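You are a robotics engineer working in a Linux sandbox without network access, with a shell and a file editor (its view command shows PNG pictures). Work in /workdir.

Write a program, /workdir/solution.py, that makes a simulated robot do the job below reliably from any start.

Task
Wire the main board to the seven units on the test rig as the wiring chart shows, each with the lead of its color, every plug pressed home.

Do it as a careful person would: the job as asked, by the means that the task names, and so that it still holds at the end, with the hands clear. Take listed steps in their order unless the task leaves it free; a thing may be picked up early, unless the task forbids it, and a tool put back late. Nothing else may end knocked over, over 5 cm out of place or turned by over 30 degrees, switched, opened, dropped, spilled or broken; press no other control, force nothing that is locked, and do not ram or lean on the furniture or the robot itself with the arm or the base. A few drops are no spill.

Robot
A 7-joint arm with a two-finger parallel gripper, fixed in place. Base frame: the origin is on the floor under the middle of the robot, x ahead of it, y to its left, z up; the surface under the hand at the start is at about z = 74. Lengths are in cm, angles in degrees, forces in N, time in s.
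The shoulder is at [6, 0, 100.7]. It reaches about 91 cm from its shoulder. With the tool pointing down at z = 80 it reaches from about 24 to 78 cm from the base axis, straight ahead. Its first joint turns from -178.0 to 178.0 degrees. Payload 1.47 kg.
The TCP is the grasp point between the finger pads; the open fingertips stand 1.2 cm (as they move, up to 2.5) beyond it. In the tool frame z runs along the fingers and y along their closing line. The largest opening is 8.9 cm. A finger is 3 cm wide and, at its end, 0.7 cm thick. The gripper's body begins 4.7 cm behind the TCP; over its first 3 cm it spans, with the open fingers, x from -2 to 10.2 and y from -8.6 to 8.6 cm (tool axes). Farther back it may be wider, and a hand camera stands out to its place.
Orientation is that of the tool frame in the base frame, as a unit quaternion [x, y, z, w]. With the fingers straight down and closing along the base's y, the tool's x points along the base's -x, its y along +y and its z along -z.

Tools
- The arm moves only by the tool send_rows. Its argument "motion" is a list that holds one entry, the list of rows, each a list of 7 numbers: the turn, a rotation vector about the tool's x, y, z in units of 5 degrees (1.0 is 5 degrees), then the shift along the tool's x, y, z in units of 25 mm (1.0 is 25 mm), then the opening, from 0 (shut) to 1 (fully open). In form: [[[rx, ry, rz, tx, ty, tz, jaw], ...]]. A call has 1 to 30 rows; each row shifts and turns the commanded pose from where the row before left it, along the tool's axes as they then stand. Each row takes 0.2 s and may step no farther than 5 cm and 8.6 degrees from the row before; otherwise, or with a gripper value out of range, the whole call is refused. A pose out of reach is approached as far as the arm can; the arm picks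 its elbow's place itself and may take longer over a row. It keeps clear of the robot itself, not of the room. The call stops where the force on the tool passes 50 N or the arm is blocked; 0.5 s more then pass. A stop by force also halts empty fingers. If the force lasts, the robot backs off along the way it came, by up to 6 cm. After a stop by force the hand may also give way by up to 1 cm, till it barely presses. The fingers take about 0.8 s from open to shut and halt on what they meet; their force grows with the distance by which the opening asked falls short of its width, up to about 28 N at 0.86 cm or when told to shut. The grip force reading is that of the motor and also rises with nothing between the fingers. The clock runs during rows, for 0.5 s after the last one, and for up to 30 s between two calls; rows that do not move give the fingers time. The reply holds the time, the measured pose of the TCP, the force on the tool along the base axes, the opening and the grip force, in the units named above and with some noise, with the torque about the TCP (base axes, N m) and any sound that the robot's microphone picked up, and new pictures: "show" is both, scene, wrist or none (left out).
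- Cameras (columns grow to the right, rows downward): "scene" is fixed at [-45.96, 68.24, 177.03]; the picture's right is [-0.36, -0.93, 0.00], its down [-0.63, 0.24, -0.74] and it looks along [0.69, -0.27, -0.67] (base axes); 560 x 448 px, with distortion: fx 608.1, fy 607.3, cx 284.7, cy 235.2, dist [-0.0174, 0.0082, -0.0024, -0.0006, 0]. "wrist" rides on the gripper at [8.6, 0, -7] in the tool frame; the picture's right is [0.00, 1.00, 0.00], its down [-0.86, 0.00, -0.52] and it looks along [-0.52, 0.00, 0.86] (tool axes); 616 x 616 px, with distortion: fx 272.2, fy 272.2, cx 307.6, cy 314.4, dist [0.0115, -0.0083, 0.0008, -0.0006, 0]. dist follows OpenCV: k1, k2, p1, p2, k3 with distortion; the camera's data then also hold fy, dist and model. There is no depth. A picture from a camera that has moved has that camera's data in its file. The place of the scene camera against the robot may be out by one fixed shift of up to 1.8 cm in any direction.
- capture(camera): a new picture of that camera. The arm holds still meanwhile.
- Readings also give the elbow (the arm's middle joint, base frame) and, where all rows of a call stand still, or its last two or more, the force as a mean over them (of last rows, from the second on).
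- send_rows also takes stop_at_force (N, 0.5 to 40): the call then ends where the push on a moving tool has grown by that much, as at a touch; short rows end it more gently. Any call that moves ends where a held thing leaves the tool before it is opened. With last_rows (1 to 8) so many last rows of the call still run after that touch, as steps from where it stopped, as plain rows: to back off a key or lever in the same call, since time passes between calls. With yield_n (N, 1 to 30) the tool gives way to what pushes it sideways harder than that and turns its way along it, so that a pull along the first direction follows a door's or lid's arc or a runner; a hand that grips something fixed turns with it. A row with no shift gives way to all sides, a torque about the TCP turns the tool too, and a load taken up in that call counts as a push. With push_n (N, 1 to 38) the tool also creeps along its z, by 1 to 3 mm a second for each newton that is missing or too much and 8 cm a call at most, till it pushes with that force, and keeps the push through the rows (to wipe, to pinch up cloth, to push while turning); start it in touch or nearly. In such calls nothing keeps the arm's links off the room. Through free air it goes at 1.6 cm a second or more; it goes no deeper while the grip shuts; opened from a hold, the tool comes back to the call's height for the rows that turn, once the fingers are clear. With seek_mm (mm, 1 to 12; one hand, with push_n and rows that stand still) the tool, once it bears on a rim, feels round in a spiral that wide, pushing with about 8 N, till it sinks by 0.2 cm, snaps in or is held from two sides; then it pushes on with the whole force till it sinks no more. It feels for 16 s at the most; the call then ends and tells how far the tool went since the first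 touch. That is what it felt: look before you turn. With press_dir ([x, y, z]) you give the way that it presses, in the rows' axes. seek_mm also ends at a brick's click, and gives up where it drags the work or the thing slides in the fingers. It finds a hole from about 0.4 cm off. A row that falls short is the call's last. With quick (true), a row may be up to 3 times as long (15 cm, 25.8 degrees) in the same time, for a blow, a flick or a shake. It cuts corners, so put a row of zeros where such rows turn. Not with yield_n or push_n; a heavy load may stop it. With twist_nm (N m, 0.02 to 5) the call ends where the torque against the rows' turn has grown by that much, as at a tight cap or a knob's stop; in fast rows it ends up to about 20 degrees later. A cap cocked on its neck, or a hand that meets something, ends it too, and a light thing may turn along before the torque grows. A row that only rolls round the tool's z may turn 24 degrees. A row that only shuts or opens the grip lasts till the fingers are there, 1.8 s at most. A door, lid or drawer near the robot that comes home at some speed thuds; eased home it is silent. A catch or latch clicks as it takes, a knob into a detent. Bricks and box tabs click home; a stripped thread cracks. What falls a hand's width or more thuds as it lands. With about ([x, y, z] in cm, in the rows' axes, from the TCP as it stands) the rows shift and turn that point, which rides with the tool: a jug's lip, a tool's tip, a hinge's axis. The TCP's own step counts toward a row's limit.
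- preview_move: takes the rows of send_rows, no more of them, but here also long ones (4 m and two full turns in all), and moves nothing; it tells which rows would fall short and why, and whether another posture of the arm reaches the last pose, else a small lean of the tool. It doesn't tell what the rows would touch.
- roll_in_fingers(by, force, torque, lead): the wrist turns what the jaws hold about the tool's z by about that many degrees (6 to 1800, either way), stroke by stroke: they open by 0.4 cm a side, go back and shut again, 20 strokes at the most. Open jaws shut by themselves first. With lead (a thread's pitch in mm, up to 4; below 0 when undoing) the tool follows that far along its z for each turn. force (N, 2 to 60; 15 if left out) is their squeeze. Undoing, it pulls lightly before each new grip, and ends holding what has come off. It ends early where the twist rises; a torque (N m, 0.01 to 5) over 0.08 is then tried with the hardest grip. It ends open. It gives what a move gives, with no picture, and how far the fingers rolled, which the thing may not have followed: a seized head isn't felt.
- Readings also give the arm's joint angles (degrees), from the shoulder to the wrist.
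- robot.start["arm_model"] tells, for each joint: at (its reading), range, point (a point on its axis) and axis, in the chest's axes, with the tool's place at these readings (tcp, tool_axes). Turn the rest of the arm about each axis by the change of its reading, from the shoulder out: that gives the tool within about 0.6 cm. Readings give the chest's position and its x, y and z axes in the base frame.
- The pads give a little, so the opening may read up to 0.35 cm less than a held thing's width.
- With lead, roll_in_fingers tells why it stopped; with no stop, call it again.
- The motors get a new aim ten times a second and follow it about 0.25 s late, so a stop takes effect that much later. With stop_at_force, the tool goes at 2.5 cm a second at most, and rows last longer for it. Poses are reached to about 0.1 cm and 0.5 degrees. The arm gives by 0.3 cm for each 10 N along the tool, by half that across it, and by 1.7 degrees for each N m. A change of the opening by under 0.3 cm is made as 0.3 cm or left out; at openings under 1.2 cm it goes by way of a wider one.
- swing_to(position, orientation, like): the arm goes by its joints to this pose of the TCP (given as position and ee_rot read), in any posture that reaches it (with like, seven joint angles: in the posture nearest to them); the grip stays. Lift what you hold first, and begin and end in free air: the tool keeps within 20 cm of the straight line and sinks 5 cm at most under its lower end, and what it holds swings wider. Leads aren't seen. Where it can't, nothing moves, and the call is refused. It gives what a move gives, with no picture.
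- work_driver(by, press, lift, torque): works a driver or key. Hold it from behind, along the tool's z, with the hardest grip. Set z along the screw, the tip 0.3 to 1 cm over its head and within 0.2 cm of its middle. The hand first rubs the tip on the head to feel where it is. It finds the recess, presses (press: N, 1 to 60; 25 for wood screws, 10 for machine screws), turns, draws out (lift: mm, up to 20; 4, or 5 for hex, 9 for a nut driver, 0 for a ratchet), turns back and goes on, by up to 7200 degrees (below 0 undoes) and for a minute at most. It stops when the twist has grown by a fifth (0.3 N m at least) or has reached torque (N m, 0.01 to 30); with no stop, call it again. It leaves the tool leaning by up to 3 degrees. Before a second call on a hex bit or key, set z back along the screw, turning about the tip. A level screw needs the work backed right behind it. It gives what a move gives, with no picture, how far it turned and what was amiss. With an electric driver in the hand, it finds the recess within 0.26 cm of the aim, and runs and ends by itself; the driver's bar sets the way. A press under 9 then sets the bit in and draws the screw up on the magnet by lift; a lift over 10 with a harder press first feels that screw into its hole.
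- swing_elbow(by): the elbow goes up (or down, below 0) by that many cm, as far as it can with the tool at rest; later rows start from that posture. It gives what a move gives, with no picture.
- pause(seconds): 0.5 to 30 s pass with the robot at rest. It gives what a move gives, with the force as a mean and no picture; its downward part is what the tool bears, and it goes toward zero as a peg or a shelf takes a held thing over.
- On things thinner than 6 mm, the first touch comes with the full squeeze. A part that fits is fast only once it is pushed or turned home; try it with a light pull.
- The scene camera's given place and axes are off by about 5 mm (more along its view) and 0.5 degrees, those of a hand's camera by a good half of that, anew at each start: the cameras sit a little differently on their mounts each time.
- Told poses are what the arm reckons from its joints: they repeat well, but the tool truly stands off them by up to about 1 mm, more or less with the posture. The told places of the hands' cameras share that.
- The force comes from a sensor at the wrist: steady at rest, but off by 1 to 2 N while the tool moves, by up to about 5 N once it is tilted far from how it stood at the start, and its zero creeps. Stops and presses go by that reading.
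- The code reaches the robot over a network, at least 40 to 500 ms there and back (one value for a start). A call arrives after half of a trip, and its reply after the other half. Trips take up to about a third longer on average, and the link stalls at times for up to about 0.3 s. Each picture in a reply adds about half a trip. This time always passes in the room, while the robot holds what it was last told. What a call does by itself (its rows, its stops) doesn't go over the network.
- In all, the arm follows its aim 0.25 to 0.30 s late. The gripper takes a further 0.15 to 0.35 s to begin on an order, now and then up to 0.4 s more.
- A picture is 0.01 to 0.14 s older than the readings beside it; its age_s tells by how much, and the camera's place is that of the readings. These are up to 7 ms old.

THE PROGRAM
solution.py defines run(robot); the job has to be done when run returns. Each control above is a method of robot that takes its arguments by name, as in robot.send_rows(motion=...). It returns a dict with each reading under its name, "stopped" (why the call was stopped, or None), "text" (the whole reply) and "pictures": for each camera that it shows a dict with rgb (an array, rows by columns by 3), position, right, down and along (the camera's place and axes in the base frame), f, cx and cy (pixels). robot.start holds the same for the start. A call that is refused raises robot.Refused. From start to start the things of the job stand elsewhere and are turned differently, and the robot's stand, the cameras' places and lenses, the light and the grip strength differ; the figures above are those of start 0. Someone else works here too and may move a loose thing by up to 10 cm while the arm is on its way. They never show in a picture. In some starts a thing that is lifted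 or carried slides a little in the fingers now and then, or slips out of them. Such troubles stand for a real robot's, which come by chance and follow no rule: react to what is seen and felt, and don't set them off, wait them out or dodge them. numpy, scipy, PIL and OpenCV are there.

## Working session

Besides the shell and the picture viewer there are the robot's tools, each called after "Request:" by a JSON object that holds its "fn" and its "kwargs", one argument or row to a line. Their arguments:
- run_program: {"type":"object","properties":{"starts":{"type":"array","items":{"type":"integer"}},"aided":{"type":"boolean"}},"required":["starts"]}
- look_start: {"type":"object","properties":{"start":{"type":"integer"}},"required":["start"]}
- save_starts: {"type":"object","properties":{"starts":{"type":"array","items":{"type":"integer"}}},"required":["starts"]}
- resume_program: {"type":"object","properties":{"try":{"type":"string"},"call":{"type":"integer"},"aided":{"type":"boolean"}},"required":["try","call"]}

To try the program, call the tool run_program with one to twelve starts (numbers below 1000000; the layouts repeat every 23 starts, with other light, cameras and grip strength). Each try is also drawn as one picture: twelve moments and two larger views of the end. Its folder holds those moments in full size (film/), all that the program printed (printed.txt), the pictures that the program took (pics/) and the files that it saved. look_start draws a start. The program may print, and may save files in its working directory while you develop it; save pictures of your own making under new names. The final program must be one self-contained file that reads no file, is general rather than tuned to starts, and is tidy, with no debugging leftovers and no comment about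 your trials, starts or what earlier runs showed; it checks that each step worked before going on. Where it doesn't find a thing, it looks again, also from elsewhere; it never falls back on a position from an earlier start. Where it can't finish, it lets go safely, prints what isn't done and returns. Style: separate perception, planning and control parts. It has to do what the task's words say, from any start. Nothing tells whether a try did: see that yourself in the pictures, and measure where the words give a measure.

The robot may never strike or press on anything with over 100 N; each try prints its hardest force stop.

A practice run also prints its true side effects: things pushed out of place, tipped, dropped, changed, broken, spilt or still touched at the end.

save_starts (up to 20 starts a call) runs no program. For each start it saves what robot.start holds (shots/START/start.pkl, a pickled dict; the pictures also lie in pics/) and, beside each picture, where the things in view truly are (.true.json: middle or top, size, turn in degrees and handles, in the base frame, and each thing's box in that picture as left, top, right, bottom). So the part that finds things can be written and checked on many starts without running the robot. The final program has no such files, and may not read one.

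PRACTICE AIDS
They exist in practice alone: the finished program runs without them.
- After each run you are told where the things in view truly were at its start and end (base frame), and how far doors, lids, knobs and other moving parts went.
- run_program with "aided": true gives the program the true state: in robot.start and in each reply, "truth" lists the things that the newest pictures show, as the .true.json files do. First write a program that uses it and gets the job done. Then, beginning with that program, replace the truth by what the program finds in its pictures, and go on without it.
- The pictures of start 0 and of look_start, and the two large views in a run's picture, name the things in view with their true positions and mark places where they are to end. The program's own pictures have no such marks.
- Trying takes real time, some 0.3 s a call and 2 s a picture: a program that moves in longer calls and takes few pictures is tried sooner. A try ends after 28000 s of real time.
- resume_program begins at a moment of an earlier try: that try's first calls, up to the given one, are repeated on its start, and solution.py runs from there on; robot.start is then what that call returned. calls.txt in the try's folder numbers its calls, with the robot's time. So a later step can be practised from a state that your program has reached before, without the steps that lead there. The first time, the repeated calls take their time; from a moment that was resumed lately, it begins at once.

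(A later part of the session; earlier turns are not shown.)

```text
truly, at the end (base frame, cm): red lead middle [51.8, -9.3, 81.1]; red plug middle [46.6, -10.6, 75.0], turned 13.0 degrees; red plug middle [54.7, -1.8, 79.0], turned 1.0 degrees; blue lead middle [50.6, 30.6, 74.3]; blue plug middle [36.3, 30.8, 74.7], turned -91.0 degrees; blue plug middle [64.9, 30.2, 74.7], turned -91.0 degrees; white lead middle [58.5, -7.2, 86.1]; white plug middle [61.6, -2.6, 78.6], turned 180.0 degrees; white plug middle [54.7, -12.6, 79.0], turned -180.0 degrees; yellow lead middle [60.1, -11.4, 84.8]; yellow plug middle [54.7, -9.0, 79.0], turned 0.0 degrees; yellow plug middle [61.5, -9.0, 78.6], turned 1.0 degrees; purple lead middle [58.3, -11.5, 86.0]; purple plug middle [61.6, -15.4, 78.6], turned 1.0 degrees; purple plug middle [54.7, -5.4, 79.0], turned 1.0 degrees; orange lead middle [65.0, 23.8, 74.3]
green lead: the arm was stopped: stopped in row 7: the held thing left the tool; the commanded pose is now the measured one
red lead: the plug has given way in the fingers
red lead: the plug has given way in the fingers
red lead: the arm was stopped: stopped in row 7: the held thing left the tool; the commanded pose is now the measured one
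red lead: the arm was stopped: stopped in row 2: the held thing left the tool; the commanded pose is now the measured one
seated 9 time 1282.6
Traceback (most recent call last):
  File "solution.py", line 2090, in run
    job.work()
    ~~~~~~~~^^
  File "solution.py", line 1990, in work
    self.connect_all()
    ~~~~~~~~~~~~~~~~^^
  File "solution.py", line 1975, in connect_all
    self.connect_other_end(lead, ends[0]) if ends else self.connect_board(lead)
    ~~~~~~~~~~~~~~~~~~~~~~^^^^^^^^^^^^^^^
  File "solution.py", line 2051, in f
    try: r=g(self,*a,**k)
           ~^^^^^^^^^^^^^
  File "solution.py", line 1903, in connect_other_end
    if self.hand.take(lead, plug, to_carry(record.tries % 2), aside):
       ~~~~~~~~~~~~~~^^^^^^^^^^^^^^^^^^^^^^^^^^^^^^^^^^^^^^^^^^^^^^^
  File "solution.py", line 2051, in f
    try: r=g(self,*a,**k)
           ~^^^^^^^^^^^^^
  File "solution.py", line 1656, in take
    self.grasp(lead, grip)
    ~~~~~~~~~~^^^^^^^^^^^^
  File "solution.py", line 2051, in f
    try: r=g(self,*a,**k)
           ~^^^^^^^^^^^^^
  File "solution.py", line 1672, in grasp
    if self.arm.feel(grip.plug @ grip.hold, 0.5, 8):
       ~~~~~~~~~~~~~^^^^^^^^^^^^^^^^^^^^^^^^^^^^^^^
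  File "solution.py", line 2057, in f
    if post: post(self,r,*a,**k)
             ~~~~^^^^^^^^^^^^^^^
  File "solution.py", line 2079, in <lambda>
    _wrap(Arm,'feel',post=lambda s,r,g,st,f:r and (f>5 or f==3.5) and _S['job'].bench.look() and _log('  FELT' if f>5 else '  HOOK',_S['job'].bench.rig.into(s.pose.p).round(1),(s.pose.p-g.p),_S['job'].bench.rig.R.T@_S['last']['ft_force']))
                                                                                                                                                                                                                       ~~~~~~~~~~^^^^^^^^^^^^
KeyError: 'ft_force'

start 77: the program crashed; ended at 119 s after 76 calls; force stops 0; side effects: mb yellow lead is still touched; picture: runs/028_start77/film.png
truly, at the start (base frame, cm): red lead middle [52.5, -52.5, 74.3]; red plug middle [38.1, -52.5, 74.7], turned -91.0 degrees; red plug middle [66.8, -52.8, 74.7], turned -91.0 degrees; blue lead middle [55.5, 20.6, 74.3]; blue plug middle [41.2, 21.5, 74.7], turned -94.0 degrees; blue plug middle [69.8, 19.6, 74.7], turned -94.0 degrees; white lead middle [53.9, 6.7, 74.3]; white plug middle [39.9, 3.9, 74.6], turned -79.0 degrees; white plug middle [68.0, 9.4, 74.6], turned -79.0 degrees; yellow lead middle [60.5, -46.8, 74.3]; yellow plug middle [46.1, -46.2, 74.7], turned -93.0 degrees; yellow plug middle [74.7, -47.6, 74.7], turned -93.0 degrees; purple lead middle [53.0, -58.5, 74.3]; purple plug middle [38.7, -57.2, 74.6], turned -95.0 degrees; purple plug middle [67.2, -59.9, 74.6], turned -95.0 degrees; orange lead middle [58.9, 12.8, 74.3]
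truly, at the end (base frame, cm): red lead middle [52.5, -52.5, 74.3]; red plug middle [38.1, -52.5, 74.7], turned -91.0 degrees; red plug middle [66.8, -52.8, 74.7], turned -91.0 degrees; blue lead middle [55.5, 20.6, 74.3]; blue plug middle [41.2, 21.5, 74.7], turned -94.0 degrees; white lead middle [53.9, 6.7, 74.3]; white plug middle [39.9, 3.9, 74.6], turned -79.0 degrees; yellow lead middle [53.7, -28.2, 79.8]; yellow plug middle [45.4, -33.9, 74.8], turned -6.0 degrees; yellow plug middle [54.7, -19.1, 79.0], turned 0.0 degrees; purple lead middle [53.0, -58.5, 74.3]; purple plug middle [38.7, -57.2, 74.6], turned -95.0 degrees; purple plug middle [67.2, -59.9, 74.6], turned -95.0 degrees; orange lead middle [58.9, 12.8, 74.3]; orange plug middle [44.6, 12.4, 74.7], turned -89.0 degrees; wiring chart middle [84.3, -17.5, 87.3], turned -79.0 degrees
seated 1 time 118.6
Traceback (most recent call last):
  File "solution.py", line 2090, in run
    job.work()
    ~~~~~~~~^^
  File "solution.py", line 1990, in work
    self.connect_all()
    ~~~~~~~~~~~~~~~~^^
  File "solution.py", line 1975, in connect_all
    self.connect_other_end(lead, ends[0]) if ends else self.connect_board(lead)
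    ~~~~~~~~~~~~~~~~~~~~~~^^^^^^^^^^^^^^^
  File "solution.py", line 2051, in f
    try: r=g(self,*a,**k)
           ~^^^^^^^^^^^^^
  File "solution.py", line 1901, in connect_other_end
    if record.stuck % 3 < 2 and self.hand.take(lead, plug, to_plug_in(plug, record.stuck), across):
                                ~~~~~~~~~~~~~~^^^^^^^^^^^^^^^^^^^^^^^^^^^^^^^^^^^^^^^^^^^^^^^^^^^^
  File "solution.py", line 2051, in f
    try: r=g(self,*a,**k)
           ~^^^^^^^^^^^^^
  File "solution.py", line 1656, in take
    self.grasp(lead, grip)
    ~~~~~~~~~~^^^^^^^^^^^^
  File "solution.py", line 2051, in f
    try: r=g(self,*a,**k)
           ~^^^^^^^^^^^^^
  File "solution.py", line 1672, in grasp
    if self.arm.feel(grip.plug @ grip.hold, 0.5, 8):
       ~~~~~~~~~~~~~^^^^^^^^^^^^^^^^^^^^^^^^^^^^^^^
  File "solution.py", line 2057, in f
    if post: post(self,r,*a,**k)
             ~~~~^^^^^^^^^^^^^^^
  File "solution.py", line 2079, in <lambda>
    _wrap(Arm,'feel',post=lambda s,r,g,st,f:r and (f>5 or f==3.5) and _S['job'].bench.look() and _log('  FELT' if f>5 else '  HOOK',_S['job'].bench.rig.into(s.pose.p).round(1),(s.pose.p-g.p),_S['job'].bench.rig.R.T@_S['last']['ft_force']))
                                                                                                                                                                                                                       ~~~~~~~~~~^^^^^^^^^^^^
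KeyError: 'ft_force'

start 78: the program crashed; ended at 177 s after 103 calls; force stops 0; side effects: mb yellow lead is still touched; picture: runs/028_start78/film.png
truly, at the start (base frame, cm): red lead middle [74.9, 1.0, 74.3]; red plug middle [64.0, -8.3, 74.7], turned -50.0 degrees; red plug middle [85.9, 10.1, 74.7], turned -50.0 degrees; blue lead middle [33.6, 53.6, 74.8]; blue plug middle [20.9, 46.7, 74.9], turned -63.0 degrees; blue plug middle [46.0, 60.8, 74.7], turned -59.0 degrees; white lead middle [33.9, 44.5, 74.3]; white plug middle [27.9, 31.6, 74.6], turned -17.0 degrees; white plug middle [41.1, 56.8, 74.6], turned -26.0 degrees; yellow lead middle [78.3, 9.6, 74.3]; yellow plug middle [67.3, 0.4, 74.7], turned -50.0 degrees; yellow plug middle [89.3, 18.7, 74.7], turned -50.0 degrees; purple lead middle [82.0, 0.3, 74.3]; purple plug middle [72.4, -10.3, 74.6], turned -43.0 degrees; purple plug middle [91.7, 10.7, 74.6], turned -43.0 degrees; orange lead middle [25.2, 50.0, 74.3]
truly, at the end (base frame, cm): red lead middle [74.9, 1.0, 74.3]; red plug middle [64.0, -8.3, 74.7], turned -50.0 degrees; red plug middle [85.9, 10.1, 74.7], turned -50.0 degrees; blue lead middle [33.6, 53.6, 74.8]; blue plug middle [46.0, 60.8, 74.7], turned -59.0 degrees; white lead middle [33.9, 44.5, 74.3]; white plug middle [27.9, 31.6, 74.6], turned -17.0 degrees; white plug middle [41.1, 56.8, 74.6], turned -26.0 degrees; yellow lead middle [52.2, 28.0, 85.6]; yellow plug middle [56.9, 30.1, 78.6], turned 46.0 degrees; yellow plug middle [52.0, 25.2, 79.0], turned 45.0 degrees; purple lead middle [82.0, 0.3, 74.3]; purple plug middle [72.4, -10.3, 74.6], turned -43.0 degrees; purple plug middle [91.7, 10.7, 74.6], turned -43.0 degrees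; orange plug middle [15.0, 39.8, 74.7], turned -45.0 degrees; orange plug middle [35.5, 59.9, 74.7], turned -46.0 degrees
seated 2 time 176.4
Traceback (most recent call last):
  File "solution.py", line 2090, in run
    job.work()
    ~~~~~~~~^^
  File "solution.py", line 1990, in work
    self.connect_all()
    ~~~~~~~~~~~~~~~~^^
  File "solution.py", line 1975, in connect_all
    self.connect_other_end(lead, ends[0]) if ends else self.connect_board(lead)
    ~~~~~~~~~~~~~~~~~~~~~~^^^^^^^^^^^^^^^
  File "solution.py", line 2051, in f
    try: r=g(self,*a,**k)
           ~^^^^^^^^^^^^^
  File "solution.py", line 1902, in connect_other_end
    return self.plug_in(lead, socket, across)
           ~~~~~~~~~~~~^^^^^^^^^^^^^^^^^^^^^^
  File "solution.py", line 1850, in plug_in
    self.hand.let_go()
    ~~~~~~~~~~~~~~~~^^
  File "solution.py", line 1780, in let_go
    self.draw_back()
    ~~~~~~~~~~~~~~^^
  File "solution.py", line 1793, in draw_back
    if not arm.feel(withdrawal(arm.pose, height)[0], 0.3, 3.5):
           ~~~~~~~~^^^^^^^^^^^^^^^^^^^^^^^^^^^^^^^^^^^^^^^^^^^
  File "solution.py", line 2057, in f
    if post: post(self,r,*a,**k)
             ~~~~^^^^^^^^^^^^^^^
  File "solution.py", line 2079, in <lambda>
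    _wrap(Arm,'feel',post=lambda s,r,g,st,f:r and (f>5 or f==3.5) and _S['job'].bench.look() and _log('  FELT' if f>5 else '  HOOK',_S['job'].bench.rig.into(s.pose.p).round(1),(s.pose.p-g.p),_S['job'].bench.rig.R.T@_S['last']['ft_force']))
                                                                                                                                                                                                                       ~~~~~~~~~~^^^^^^^^^^^^
KeyError: 'ft_force'

start 79: the program crashed; ended at 1082 s after 610 calls; force stops 0; side effects: none; picture: runs/028_start79/film.png
truly, at the start (base frame, cm): red lead middle [50.4, -52.3, 74.3]; red plug middle [36.1, -51.1, 74.7], turned -95.0 degrees; red plug middle [64.7, -53.7, 74.7], turned -95.0 degrees; blue lead middle [54.8, 20.6, 74.3]; blue plug middle [40.5, 21.3, 74.7], turned -93.0 degrees; blue plug middle [69.1, 19.7, 74.7], turned -93.0 degrees; white lead middle [51.1, 7.4, 74.3]; white plug middle [36.8, 7.4, 74.6], turned -91.0 degrees; white plug middle [65.4, 7.0, 74.6], turned -91.0 degrees; yellow lead middle [41.4, -47.1, 74.3]; yellow plug middle [27.2, -45.4, 74.7], turned -97.0 degrees; yellow plug middle [55.6, -49.0, 74.7], turned -97.0 degrees; purple lead middle [49.2, -58.8, 74.3]; purple plug middle [35.4, -55.1, 74.6], turned -106.0 degrees; purple plug middle [62.9, -62.8, 74.6], turned -106.0 degrees; orange lead middle [45.4, 14.9, 74.3]
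truly, at the end (base frame, cm): red lead middle [47.4, -3.1, 81.9]; red plug middle [51.5, 0.2, 78.6], turned 30.0 degrees; red plug middle [44.7, -11.8, 79.0], turned 0.0 degrees; blue lead middle [47.3, -5.2, 85.5]; blue plug middle [51.4, -6.2, 78.6], turned 1.0 degrees; blue plug middle [44.6, -8.1, 79.0], turned 0.0 degrees; white lead middle [48.5, -17.2, 86.1]; white plug middle [51.5, -12.6, 78.6], turned 180.0 degrees; white plug middle [44.7, -22.6, 79.0], turned 180.0 degrees; yellow lead middle [50.8, -17.7, 81.8]; yellow plug middle [51.5, -19.0, 78.6], turned -90.0 degrees; yellow plug middle [44.8, -19.0, 79.0], turned 2.0 degrees; purple lead middle [48.3, -21.2, 86.1]; purple plug middle [51.6, -25.4, 78.7], turned 1.0 degrees; purple plug middle [44.7, -15.4, 79.0], turned 0.0 degrees; orange lead middle [45.4, 14.9, 74.3]
yellow lead: the arm was stopped: stopped in row 4: the held thing left the tool; the commanded pose is now the measured one
yellow lead: the arm was stopped: stopped in row 4: the held thing left the tool; the commanded pose is now the measured one
yellow lead: the arm was stopped: stopped in row 5: the held thing left the tool; the commanded pose is now the measured one
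seated 12 time 1081.9
Traceback (most recent call last):
  File "solution.py", line 2090, in run
    job.work()
    ~~~~~~~~^^
  File "solution.py", line 1990, in work
    self.connect_all()
    ~~~~~~~~~~~~~~~~^^
  File "solution.py", line 1975, in connect_all
    self.connect_other_end(lead, ends[0]) if ends else self.connect_board(lead)
    ~~~~~~~~~~~~~~~~~~~~~~^^^^^^^^^^^^^^^
  File "solution.py", line 2051, in f
    try: r=g(self,*a,**k)
           ~^^^^^^^^^^^^^
  File "solution.py", line 1902, in connect_other_end
    return self.plug_in(lead, socket, across)
           ~~~~~~~~~~~~^^^^^^^^^^^^^^^^^^^^^^
  File "solution.py", line 1850, in plug_in
    self.hand.let_go()
    ~~~~~~~~~~~~~~~~^^
  File "solution.py", line 1780, in let_go
    self.draw_back()
    ~~~~~~~~~~~~~~^^
  File "solution.py", line 1793, in draw_back
    if not arm.feel(withdrawal(arm.pose, height)[0], 0.3, 3.5):
           ~~~~~~~~^^^^^^^^^^^^^^^^^^^^^^^^^^^^^^^^^^^^^^^^^^^
  File "solution.py", line 2057, in f
    if post: post(self,r,*a,**k)
             ~~~~^^^^^^^^^^^^^^^
  File "solution.py", line 2079, in <lambda>
    _wrap(Arm,'feel',post=lambda s,r,g,st,f:r and (f>5 or f==3.5) and _S['job'].bench.look() and _log('  FELT' if f>5 else '  HOOK',_S['job'].bench.rig.into(s.pose.p).round(1),(s.pose.p-g.p),_S['job'].bench.rig.R.T@_S['last']['ft_force']))
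                                                                                                                                                                                                                       ~~~~~~~~~~^^^^^^^^^^^^
KeyError: 'ft_force'

start 80: the program crashed; ended at 158 s after 77 calls; force stops 0; side effects: mb yellow lead is still touched; picture: runs/028_start80/film.png
truly, at the start (base frame, cm): red lead middle [66.1, -37.4, 74.3]; red plug middle [52.1, -40.2, 74.7], turned -80.0 degrees; red plug middle [80.2, -34.9, 74.7], turned -79.0 degrees; blue lead middle [69.2, 31.0, 74.3]; blue plug middle [54.9, 30.7, 74.7], turned -89.0 degrees; blue plug middle [83.5, 31.1, 74.7], turned -89.0 degrees; white lead middle [62.2, 20.8, 74.3]; white plug middle [48.1, 18.7, 74.6], turned -82.0 degrees; white plug middle [76.4, 22.7, 74.6], turned -82.0 degrees; yellow lead middle [56.4, -38.0, 74.5]; yellow plug middle [42.2, -36.1, 74.7], turned -98.0 degrees; yellow plug middle [70.5, -40.1, 74.7], turned -98.0 degrees; purple lead middle [58.4, -44.7, 74.3]; purple plug middle [44.1, -45.5, 74.6], turned -87.0 degrees; purple plug middle [72.7, -44.1, 74.6], turned -87.0 degrees; orange lead middle [68.5, 24.4, 74.3]
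truly, at the end (base frame, cm): red lead middle [66.1, -37.4, 74.3]; red plug middle [52.1, -40.2, 74.7], turned -80.0 degrees; red plug middle [80.2, -34.9, 74.7], turned -79.0 degrees; white lead middle [62.2, 20.8, 74.3]; white plug middle [48.1, 18.7, 74.6], turned -82.0 degrees; yellow lead middle [58.0, -0.1, 79.7]; yellow plug middle [48.9, 6.2, 74.8], turned -180.0 degrees; yellow plug middle [59.7, -8.9, 79.0], turned 180.0 degrees; purple lead middle [58.4, -44.7, 74.3]; purple plug middle [44.1, -45.5, 74.6], turned -87.0 degrees; purple plug middle [72.7, -44.1, 74.6], turned -87.0 degrees; wiring chart middle [89.7, -7.5, 87.3], turned -102.0 degrees
seated 1 time 156.8
Traceback (most recent call last):
  File "solution.py", line 2090, in run
    job.work()
    ~~~~~~~~^^
  File "solution.py", line 1990, in work
    self.connect_all()
    ~~~~~~~~~~~~~~~~^^
  File "solution.py", line 1975, in connect_all
    self.connect_other_end(lead, ends[0]) if ends else self.connect_board(lead)
    ~~~~~~~~~~~~~~~~~~~~~~^^^^^^^^^^^^^^^
  File "solution.py", line 2051, in f
    try: r=g(self,*a,**k)
           ~^^^^^^^^^^^^^
  File "solution.py", line 1901, in connect_other_end
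    if record.stuck % 3 < 2 and self.hand.take(lead, plug, to_plug_in(plug, record.stuck), across):
                                ~~~~~~~~~~~~~~^^^^^^^^^^^^^^^^^^^^^^^^^^^^^^^^^^^^^^^^^^^^^^^^^^^^
  File "solution.py", line 2051, in f
    try: r=g(self,*a,**k)
           ~^^^^^^^^^^^^^
  File "solution.py", line 1656, in take
    self.grasp(lead, grip)
    ~~~~~~~~~~^^^^^^^^^^^^
  File "solution.py", line 2051, in f
    try: r=g(self,*a,**k)
           ~^^^^^^^^^^^^^
  File "solution.py", line 1672, in grasp
    if self.arm.feel(grip.plug @ grip.hold, 0.5, 8):
       ~~~~~~~~~~~~~^^^^^^^^^^^^^^^^^^^^^^^^^^^^^^^
  File "solution.py", line 2057, in f
    if post: post(self,r,*a,**k)
             ~~~~^^^^^^^^^^^^^^^
  File "solution.py", line 2079, in <lambda>
    _wrap(Arm,'feel',post=lambda s,r,g,st,f:r and (f>5 or f==3.5) and _S['job'].bench.look() and _log('  FELT' if f>5 else '  HOOK',_S['job'].bench.rig.into(s.pose.p).round(1),(s.pose.p-g.p),_S['job'].bench.rig.R.T@_S['last']['ft_force']))
                                                                                                                                                                                                                       ~~~~~~~~~~^^^^^^^^^^^^
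KeyError: 'ft_force'
```

```bash
cd /workdir; cat tmp/dev.py; cat mk.sh; ls runs | tail -20
```

```text
# ---- practice instrumentation (never part of the final file)
import pickle as _pk, time as _time
np.set_printoptions(precision=2,suppress=True,linewidth=220)
_S=dict(t=0,truth=[],job=None,n=0,call=0,press=None)
def _ypr(R):
    z=R[:,2]; y=heading(z); p=-np.degrees(np.arcsin(z[2])); r=heading((plug_axes(y,p).T@R)[:,0]); return np.array([y,p,r]).round(0)
def _pl(P):
    r=_S['job'].bench.rig; P=r.inverse()@P; return f'{P.p.round(1)} {_ypr(P.R)}'
def _log(*a):
    s=f"[{_S['call']} {_S['t']:.0f}s] "+' '.join(str(x) for x in a)
    open('log.txt','a').write(s+'\n')
def _truth(colour,P):
    c=[t for t in _S['truth'] if t['name']==colour+' plug']
    if not c: return ''
    t=min(c,key=lambda t:np.linalg.norm(t['centre']-P.p)); y=_ypr(P.R)
    return f"| err {P.into(t['centre'])} dpitch {90-t['tilt']-y[1]:.0f}"
_CAP=2400; _EXTRA=True
class _Over(BaseException): pass
class _Rob:
    def __init__(s,r): s.r=r; s.start=r.start; s.Refused=r.Refused
    def __getattr__(s,n):
        def f(**k):
            if n=='preview_move':
                rep=s.r.preview_move(**k)
                if 'short' in rep['text']: _log('  preview',rep['text'][:150])
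                return rep
            _S['call']+=1
            if _S['t']>_CAP: raise _Over()
            try: rep=getattr(s.r,n)(**k)
            except s.r.Refused as e:
                _log('REFUSED',n,str(e)[:150],np.round(k.get('like',[]))); _S['call']-=1; raise
            _S['t']=rep.get('time',_S['t']); _S['last']=rep
            if rep.get('truth') is not None and rep.get('pictures'): _S['truth']=rep['truth']
            if n=='capture':
                _S['n']+=1; p=dict(rep['pictures'][k['camera']]); p['rgb']=cv2.imencode('.png',p['rgb'])[1]
                j=_S['job']; b=j.bench; _pk.dump(dict(pic=p,truth=rep.get('truth'),mount=b.mount and tuple(b.mount),rig=b.rig and tuple(b.rig),tool=tuple(j.arm.pose),
                    seated={k:tuple(v) for k,v in b.seated.items()},grip=j.hand.grip and (tuple(j.hand.grip.hold),j.hand.grip.width)),open(f"v{_S['call']:03d}.pkl",'wb'))
            elif n=='swing_to':
                off=np.abs(np.array(rep['joint angles'])-k['like']).max().round()
                if off>12 or rep.get('stopped'): _log('  swing',np.round(k['like']),'off',off,rep.get('stopped'))
            if _S['press'] is not None and 'mean force' in rep: _S['press'].append((rep['position'][2],rep['mean force'][2],(rep.get('heard') or '')+('r%+.0f'%(5*k['motion'][0][0][1]) if abs(k['motion'][0][0][1])>.01 else '')))
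            elif 'out of reach' in rep['text']: _log('  SHORT',rep['text'].split('out of reach')[1][30:170])
            elif (rep.get('stopped') and 'stop_at_force' not in k) or rep.get('heard'):
                _log('  >',(rep.get('stopped') or '')[:110],'heard',rep.get('heard'),'F',rep.get('ft_force'),'w',rep.get('width'))
            return rep
        return f
def _wrap(cls,name,pre=None,post=None):
    g=getattr(cls,name)
    def f(self,*a,**k):
        if pre: pre(self,*a,**k)
        try: r=g(self,*a,**k)
        except Setback as e:
            if _S['press']: _log('   press',' '.join(f'{z-_S["press"][0][0]:.2f}/{f-_S["press"][0][1]:.0f}{h}' for z,f,h in _S['press'][1:-1])); _S['press']=None; _S['job'].bench.look()
            _S['press']=None
            if not getattr(e,'_l',0): e._l=1; _log('SETBACK',name,str(e)[:200],'w',_S['job'].arm.width,'q',_S['job'].arm.q.round())
            raise
        if post: post(self,r,*a,**k)
        return r
    setattr(cls,name,f)
def _gr(g): return f'lean {np.degrees(np.arctan2(g.hold.R[2,2],-g.hold.R[0,2])):.0f} w {g.width:.1f} open {g.opening:.1f} tipx {g.hold.out([-1.5,0,FINGER_REACH])[0]:.2f}'
def _inhand(self):
    if 'truth' in _S['last'] or _LOOK: self.bench.look(); return _truth(_S['lead'].colour,self.arm.pose@self.grip.hold.inverse())
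    return ''
_LOOK=True
def _pressed(s,r,tip,aim,*a,**k):
    P=_S['press']; _S['press']=None; z0=aim[2]-(s.pose.R@tip)[2]; _log('   press',' '.join(f'{z-z0:.2f}/{f-P[0][1]:.0f}{h}' for z,f,h in P[1:-1]))
    if not any('snap' in h for _,_,h in P) and (r>0.3 or _S.get('miss',0)<_S['call']-60): _S['miss']=_S['call']; _S['job'].bench.look()
_wrap(Bench,'survey',post=lambda s,r,*a:_log('rig',s.rig.p,round(heading(s.rig.R[:,0]),1),'mount',s.mount.p,np.degrees(rotvec(s.mount.R)),'grip',_S['last'].get('gripper_force'),''.join(f'{l.colour[0]}{l.unit-7}{"f" if l.body is FLAT_BODY else ""} ' for l in s.leads)))
_wrap(Bench,'scan',post=lambda s,r,spot:_log('scan',spot,' '.join(l.colour+':'+''.join('(%.0f,%.0f%s)'%(*s.rig.into(p.pose.p)[:2],'c'*int(p.crowded)) for p in s.records[l.colour].plugs)+(f'b{s.records[l.colour].buried:.1f}' if s.records[l.colour].buried>.05 else '') for l in s.loose() if any(np.linalg.norm(s.rig.into(p.pose.p)[:2]-spot)<30 for p in s.records[l.colour].plugs))))
_wrap(Bench,'inspect',post=lambda s,r,lead,*a:_log('  inspect',lead.colour,*((_pl(r),f'h {hover(lead,r):.1f}',_truth(lead.colour,r)) if r else ('NONE',s.rig.into(a[0]).round()))))
_wrap(Bench,'search'); _wrap(Bench,'check',pre=lambda s:_S.update(fits=[]),post=lambda s,r:_log('check',' '.join(_S['fits']),'| out',[k for k in range(14) if k not in s.seated]))
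_fs=presence
def presence(views,lead,k,seat,mouths):
    q=_fs(views,lead,k,seat,mouths)
    t=[t for t in _S['truth'] if t['name']==lead.colour+' plug' and np.linalg.norm(t['centre']-seat.p)<1.5]
    _S['fits'].append(f"{lead.colour[:2]}{'JU'[k//7]} {q:.1f}"+(f"({t[0]['centre'][2]-74-SOCKETS[k,2]-1.2+1e-6:.1f})" if t else '')); return q
_wrap(Hand,'take',post=lambda s,r,*a:r or _log('  no grip'))
_wrap(Hand,'take_seated',post=lambda s,r,lead,k,w:_log('  took seated',lead.colour,k,_gr(s.grip),'side',round(attitude(s.bench.rig.inverse()@s.grip.plug)[0]),'width',s.arm.width))
_wrap(Arm,'feel',post=lambda s,r,g,st,f:r and (f>5 or f==3.5) and _S['job'].bench.look() and _log('  FELT' if f>5 else '  HOOK',_S['job'].bench.rig.into(s.pose.p).round(1),(s.pose.p-g.p),_S['job'].bench.rig.R.T@_S['last']['ft_force']))
_wrap(Arm,'clasp',pre=lambda s,w:_S.update(p0=s.pose),post=lambda s,r,w:_log('  clasp moved',_S['p0'].into(s.pose.p),np.degrees(rotvec(_S['p0'].R.T@s.pose.R)).round(1),_S['last']['ft_force']))
_wrap(Hand,'grasp',post=lambda s,r,lead,g:_log('  grasped',_gr(s.grip),'width',s.arm.width,'N',_S['last'].get('gripper_force'),_truth(lead.colour,s.grip.plug)))
_wrap(Hand,'carry',post=lambda s,r,w:_log('  carried side',round(attitude(s.bench.rig.inverse()@r)[0]),'w',s.arm.width,_inhand(s)))
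_wrap(Arm,'press',pre=lambda *a,**k:_S.update(press=[]),post=_pressed)
_wrap(Hand,'peck',pre=lambda s,*a:s.bench.look(),post=lambda s,r,seat,t:_log('  HOME' if r else '  IN','off',seat.into((s.arm.pose@s.grip.hold.inverse()).out([0,0,2.1]))-[0,0,2.1]))
for _n in ('connect_board','connect_other_end','start_over','lay_down'): _wrap(Job,_n,pre=lambda s,lead,*a,_n=_n:(_S.update(lead=lead),_log('==',_n,lead.colour)))
_wrap(Hand,'press_again',pre=lambda s,lead,k:(_S.update(lead=lead),_log('== press_again',lead.colour)))
def run(robot):
    job=Job(_Rob(robot)); _S['job']=job; t=_time.process_time()
    try:
        job.work()
        if _EXTRA: job.bench.doubts={4,int(_S['t'])%7}; job.secure(False); job.secure(True)
    except _Over: print('time cap')
    finally:
        _log('end',sorted(job.bench.seated),'sounds',job.arm.sounds,'cpu',round(_time.process_time()-t)); print('seated',len(job.bench.seated),'time',_S['t'])
#!/bin/bash
# usage: mk.sh [dev]
cd /workdir; cat src/[a-e]*.py > solution.py; [ -n "$1" ] && cat tmp/$1.py >> solution.py; python -m py_compile solution.py && wc -l solution.py
027_start39
027_start40
027_start41
027_start42
027_start43
027_start44
027_start45
027_start69
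028_start70
028_start71
028_start72
028_start73
028_start74
028_start76
028_start77
028_start78
028_start79
028_start80
028_start92
028_start98
```

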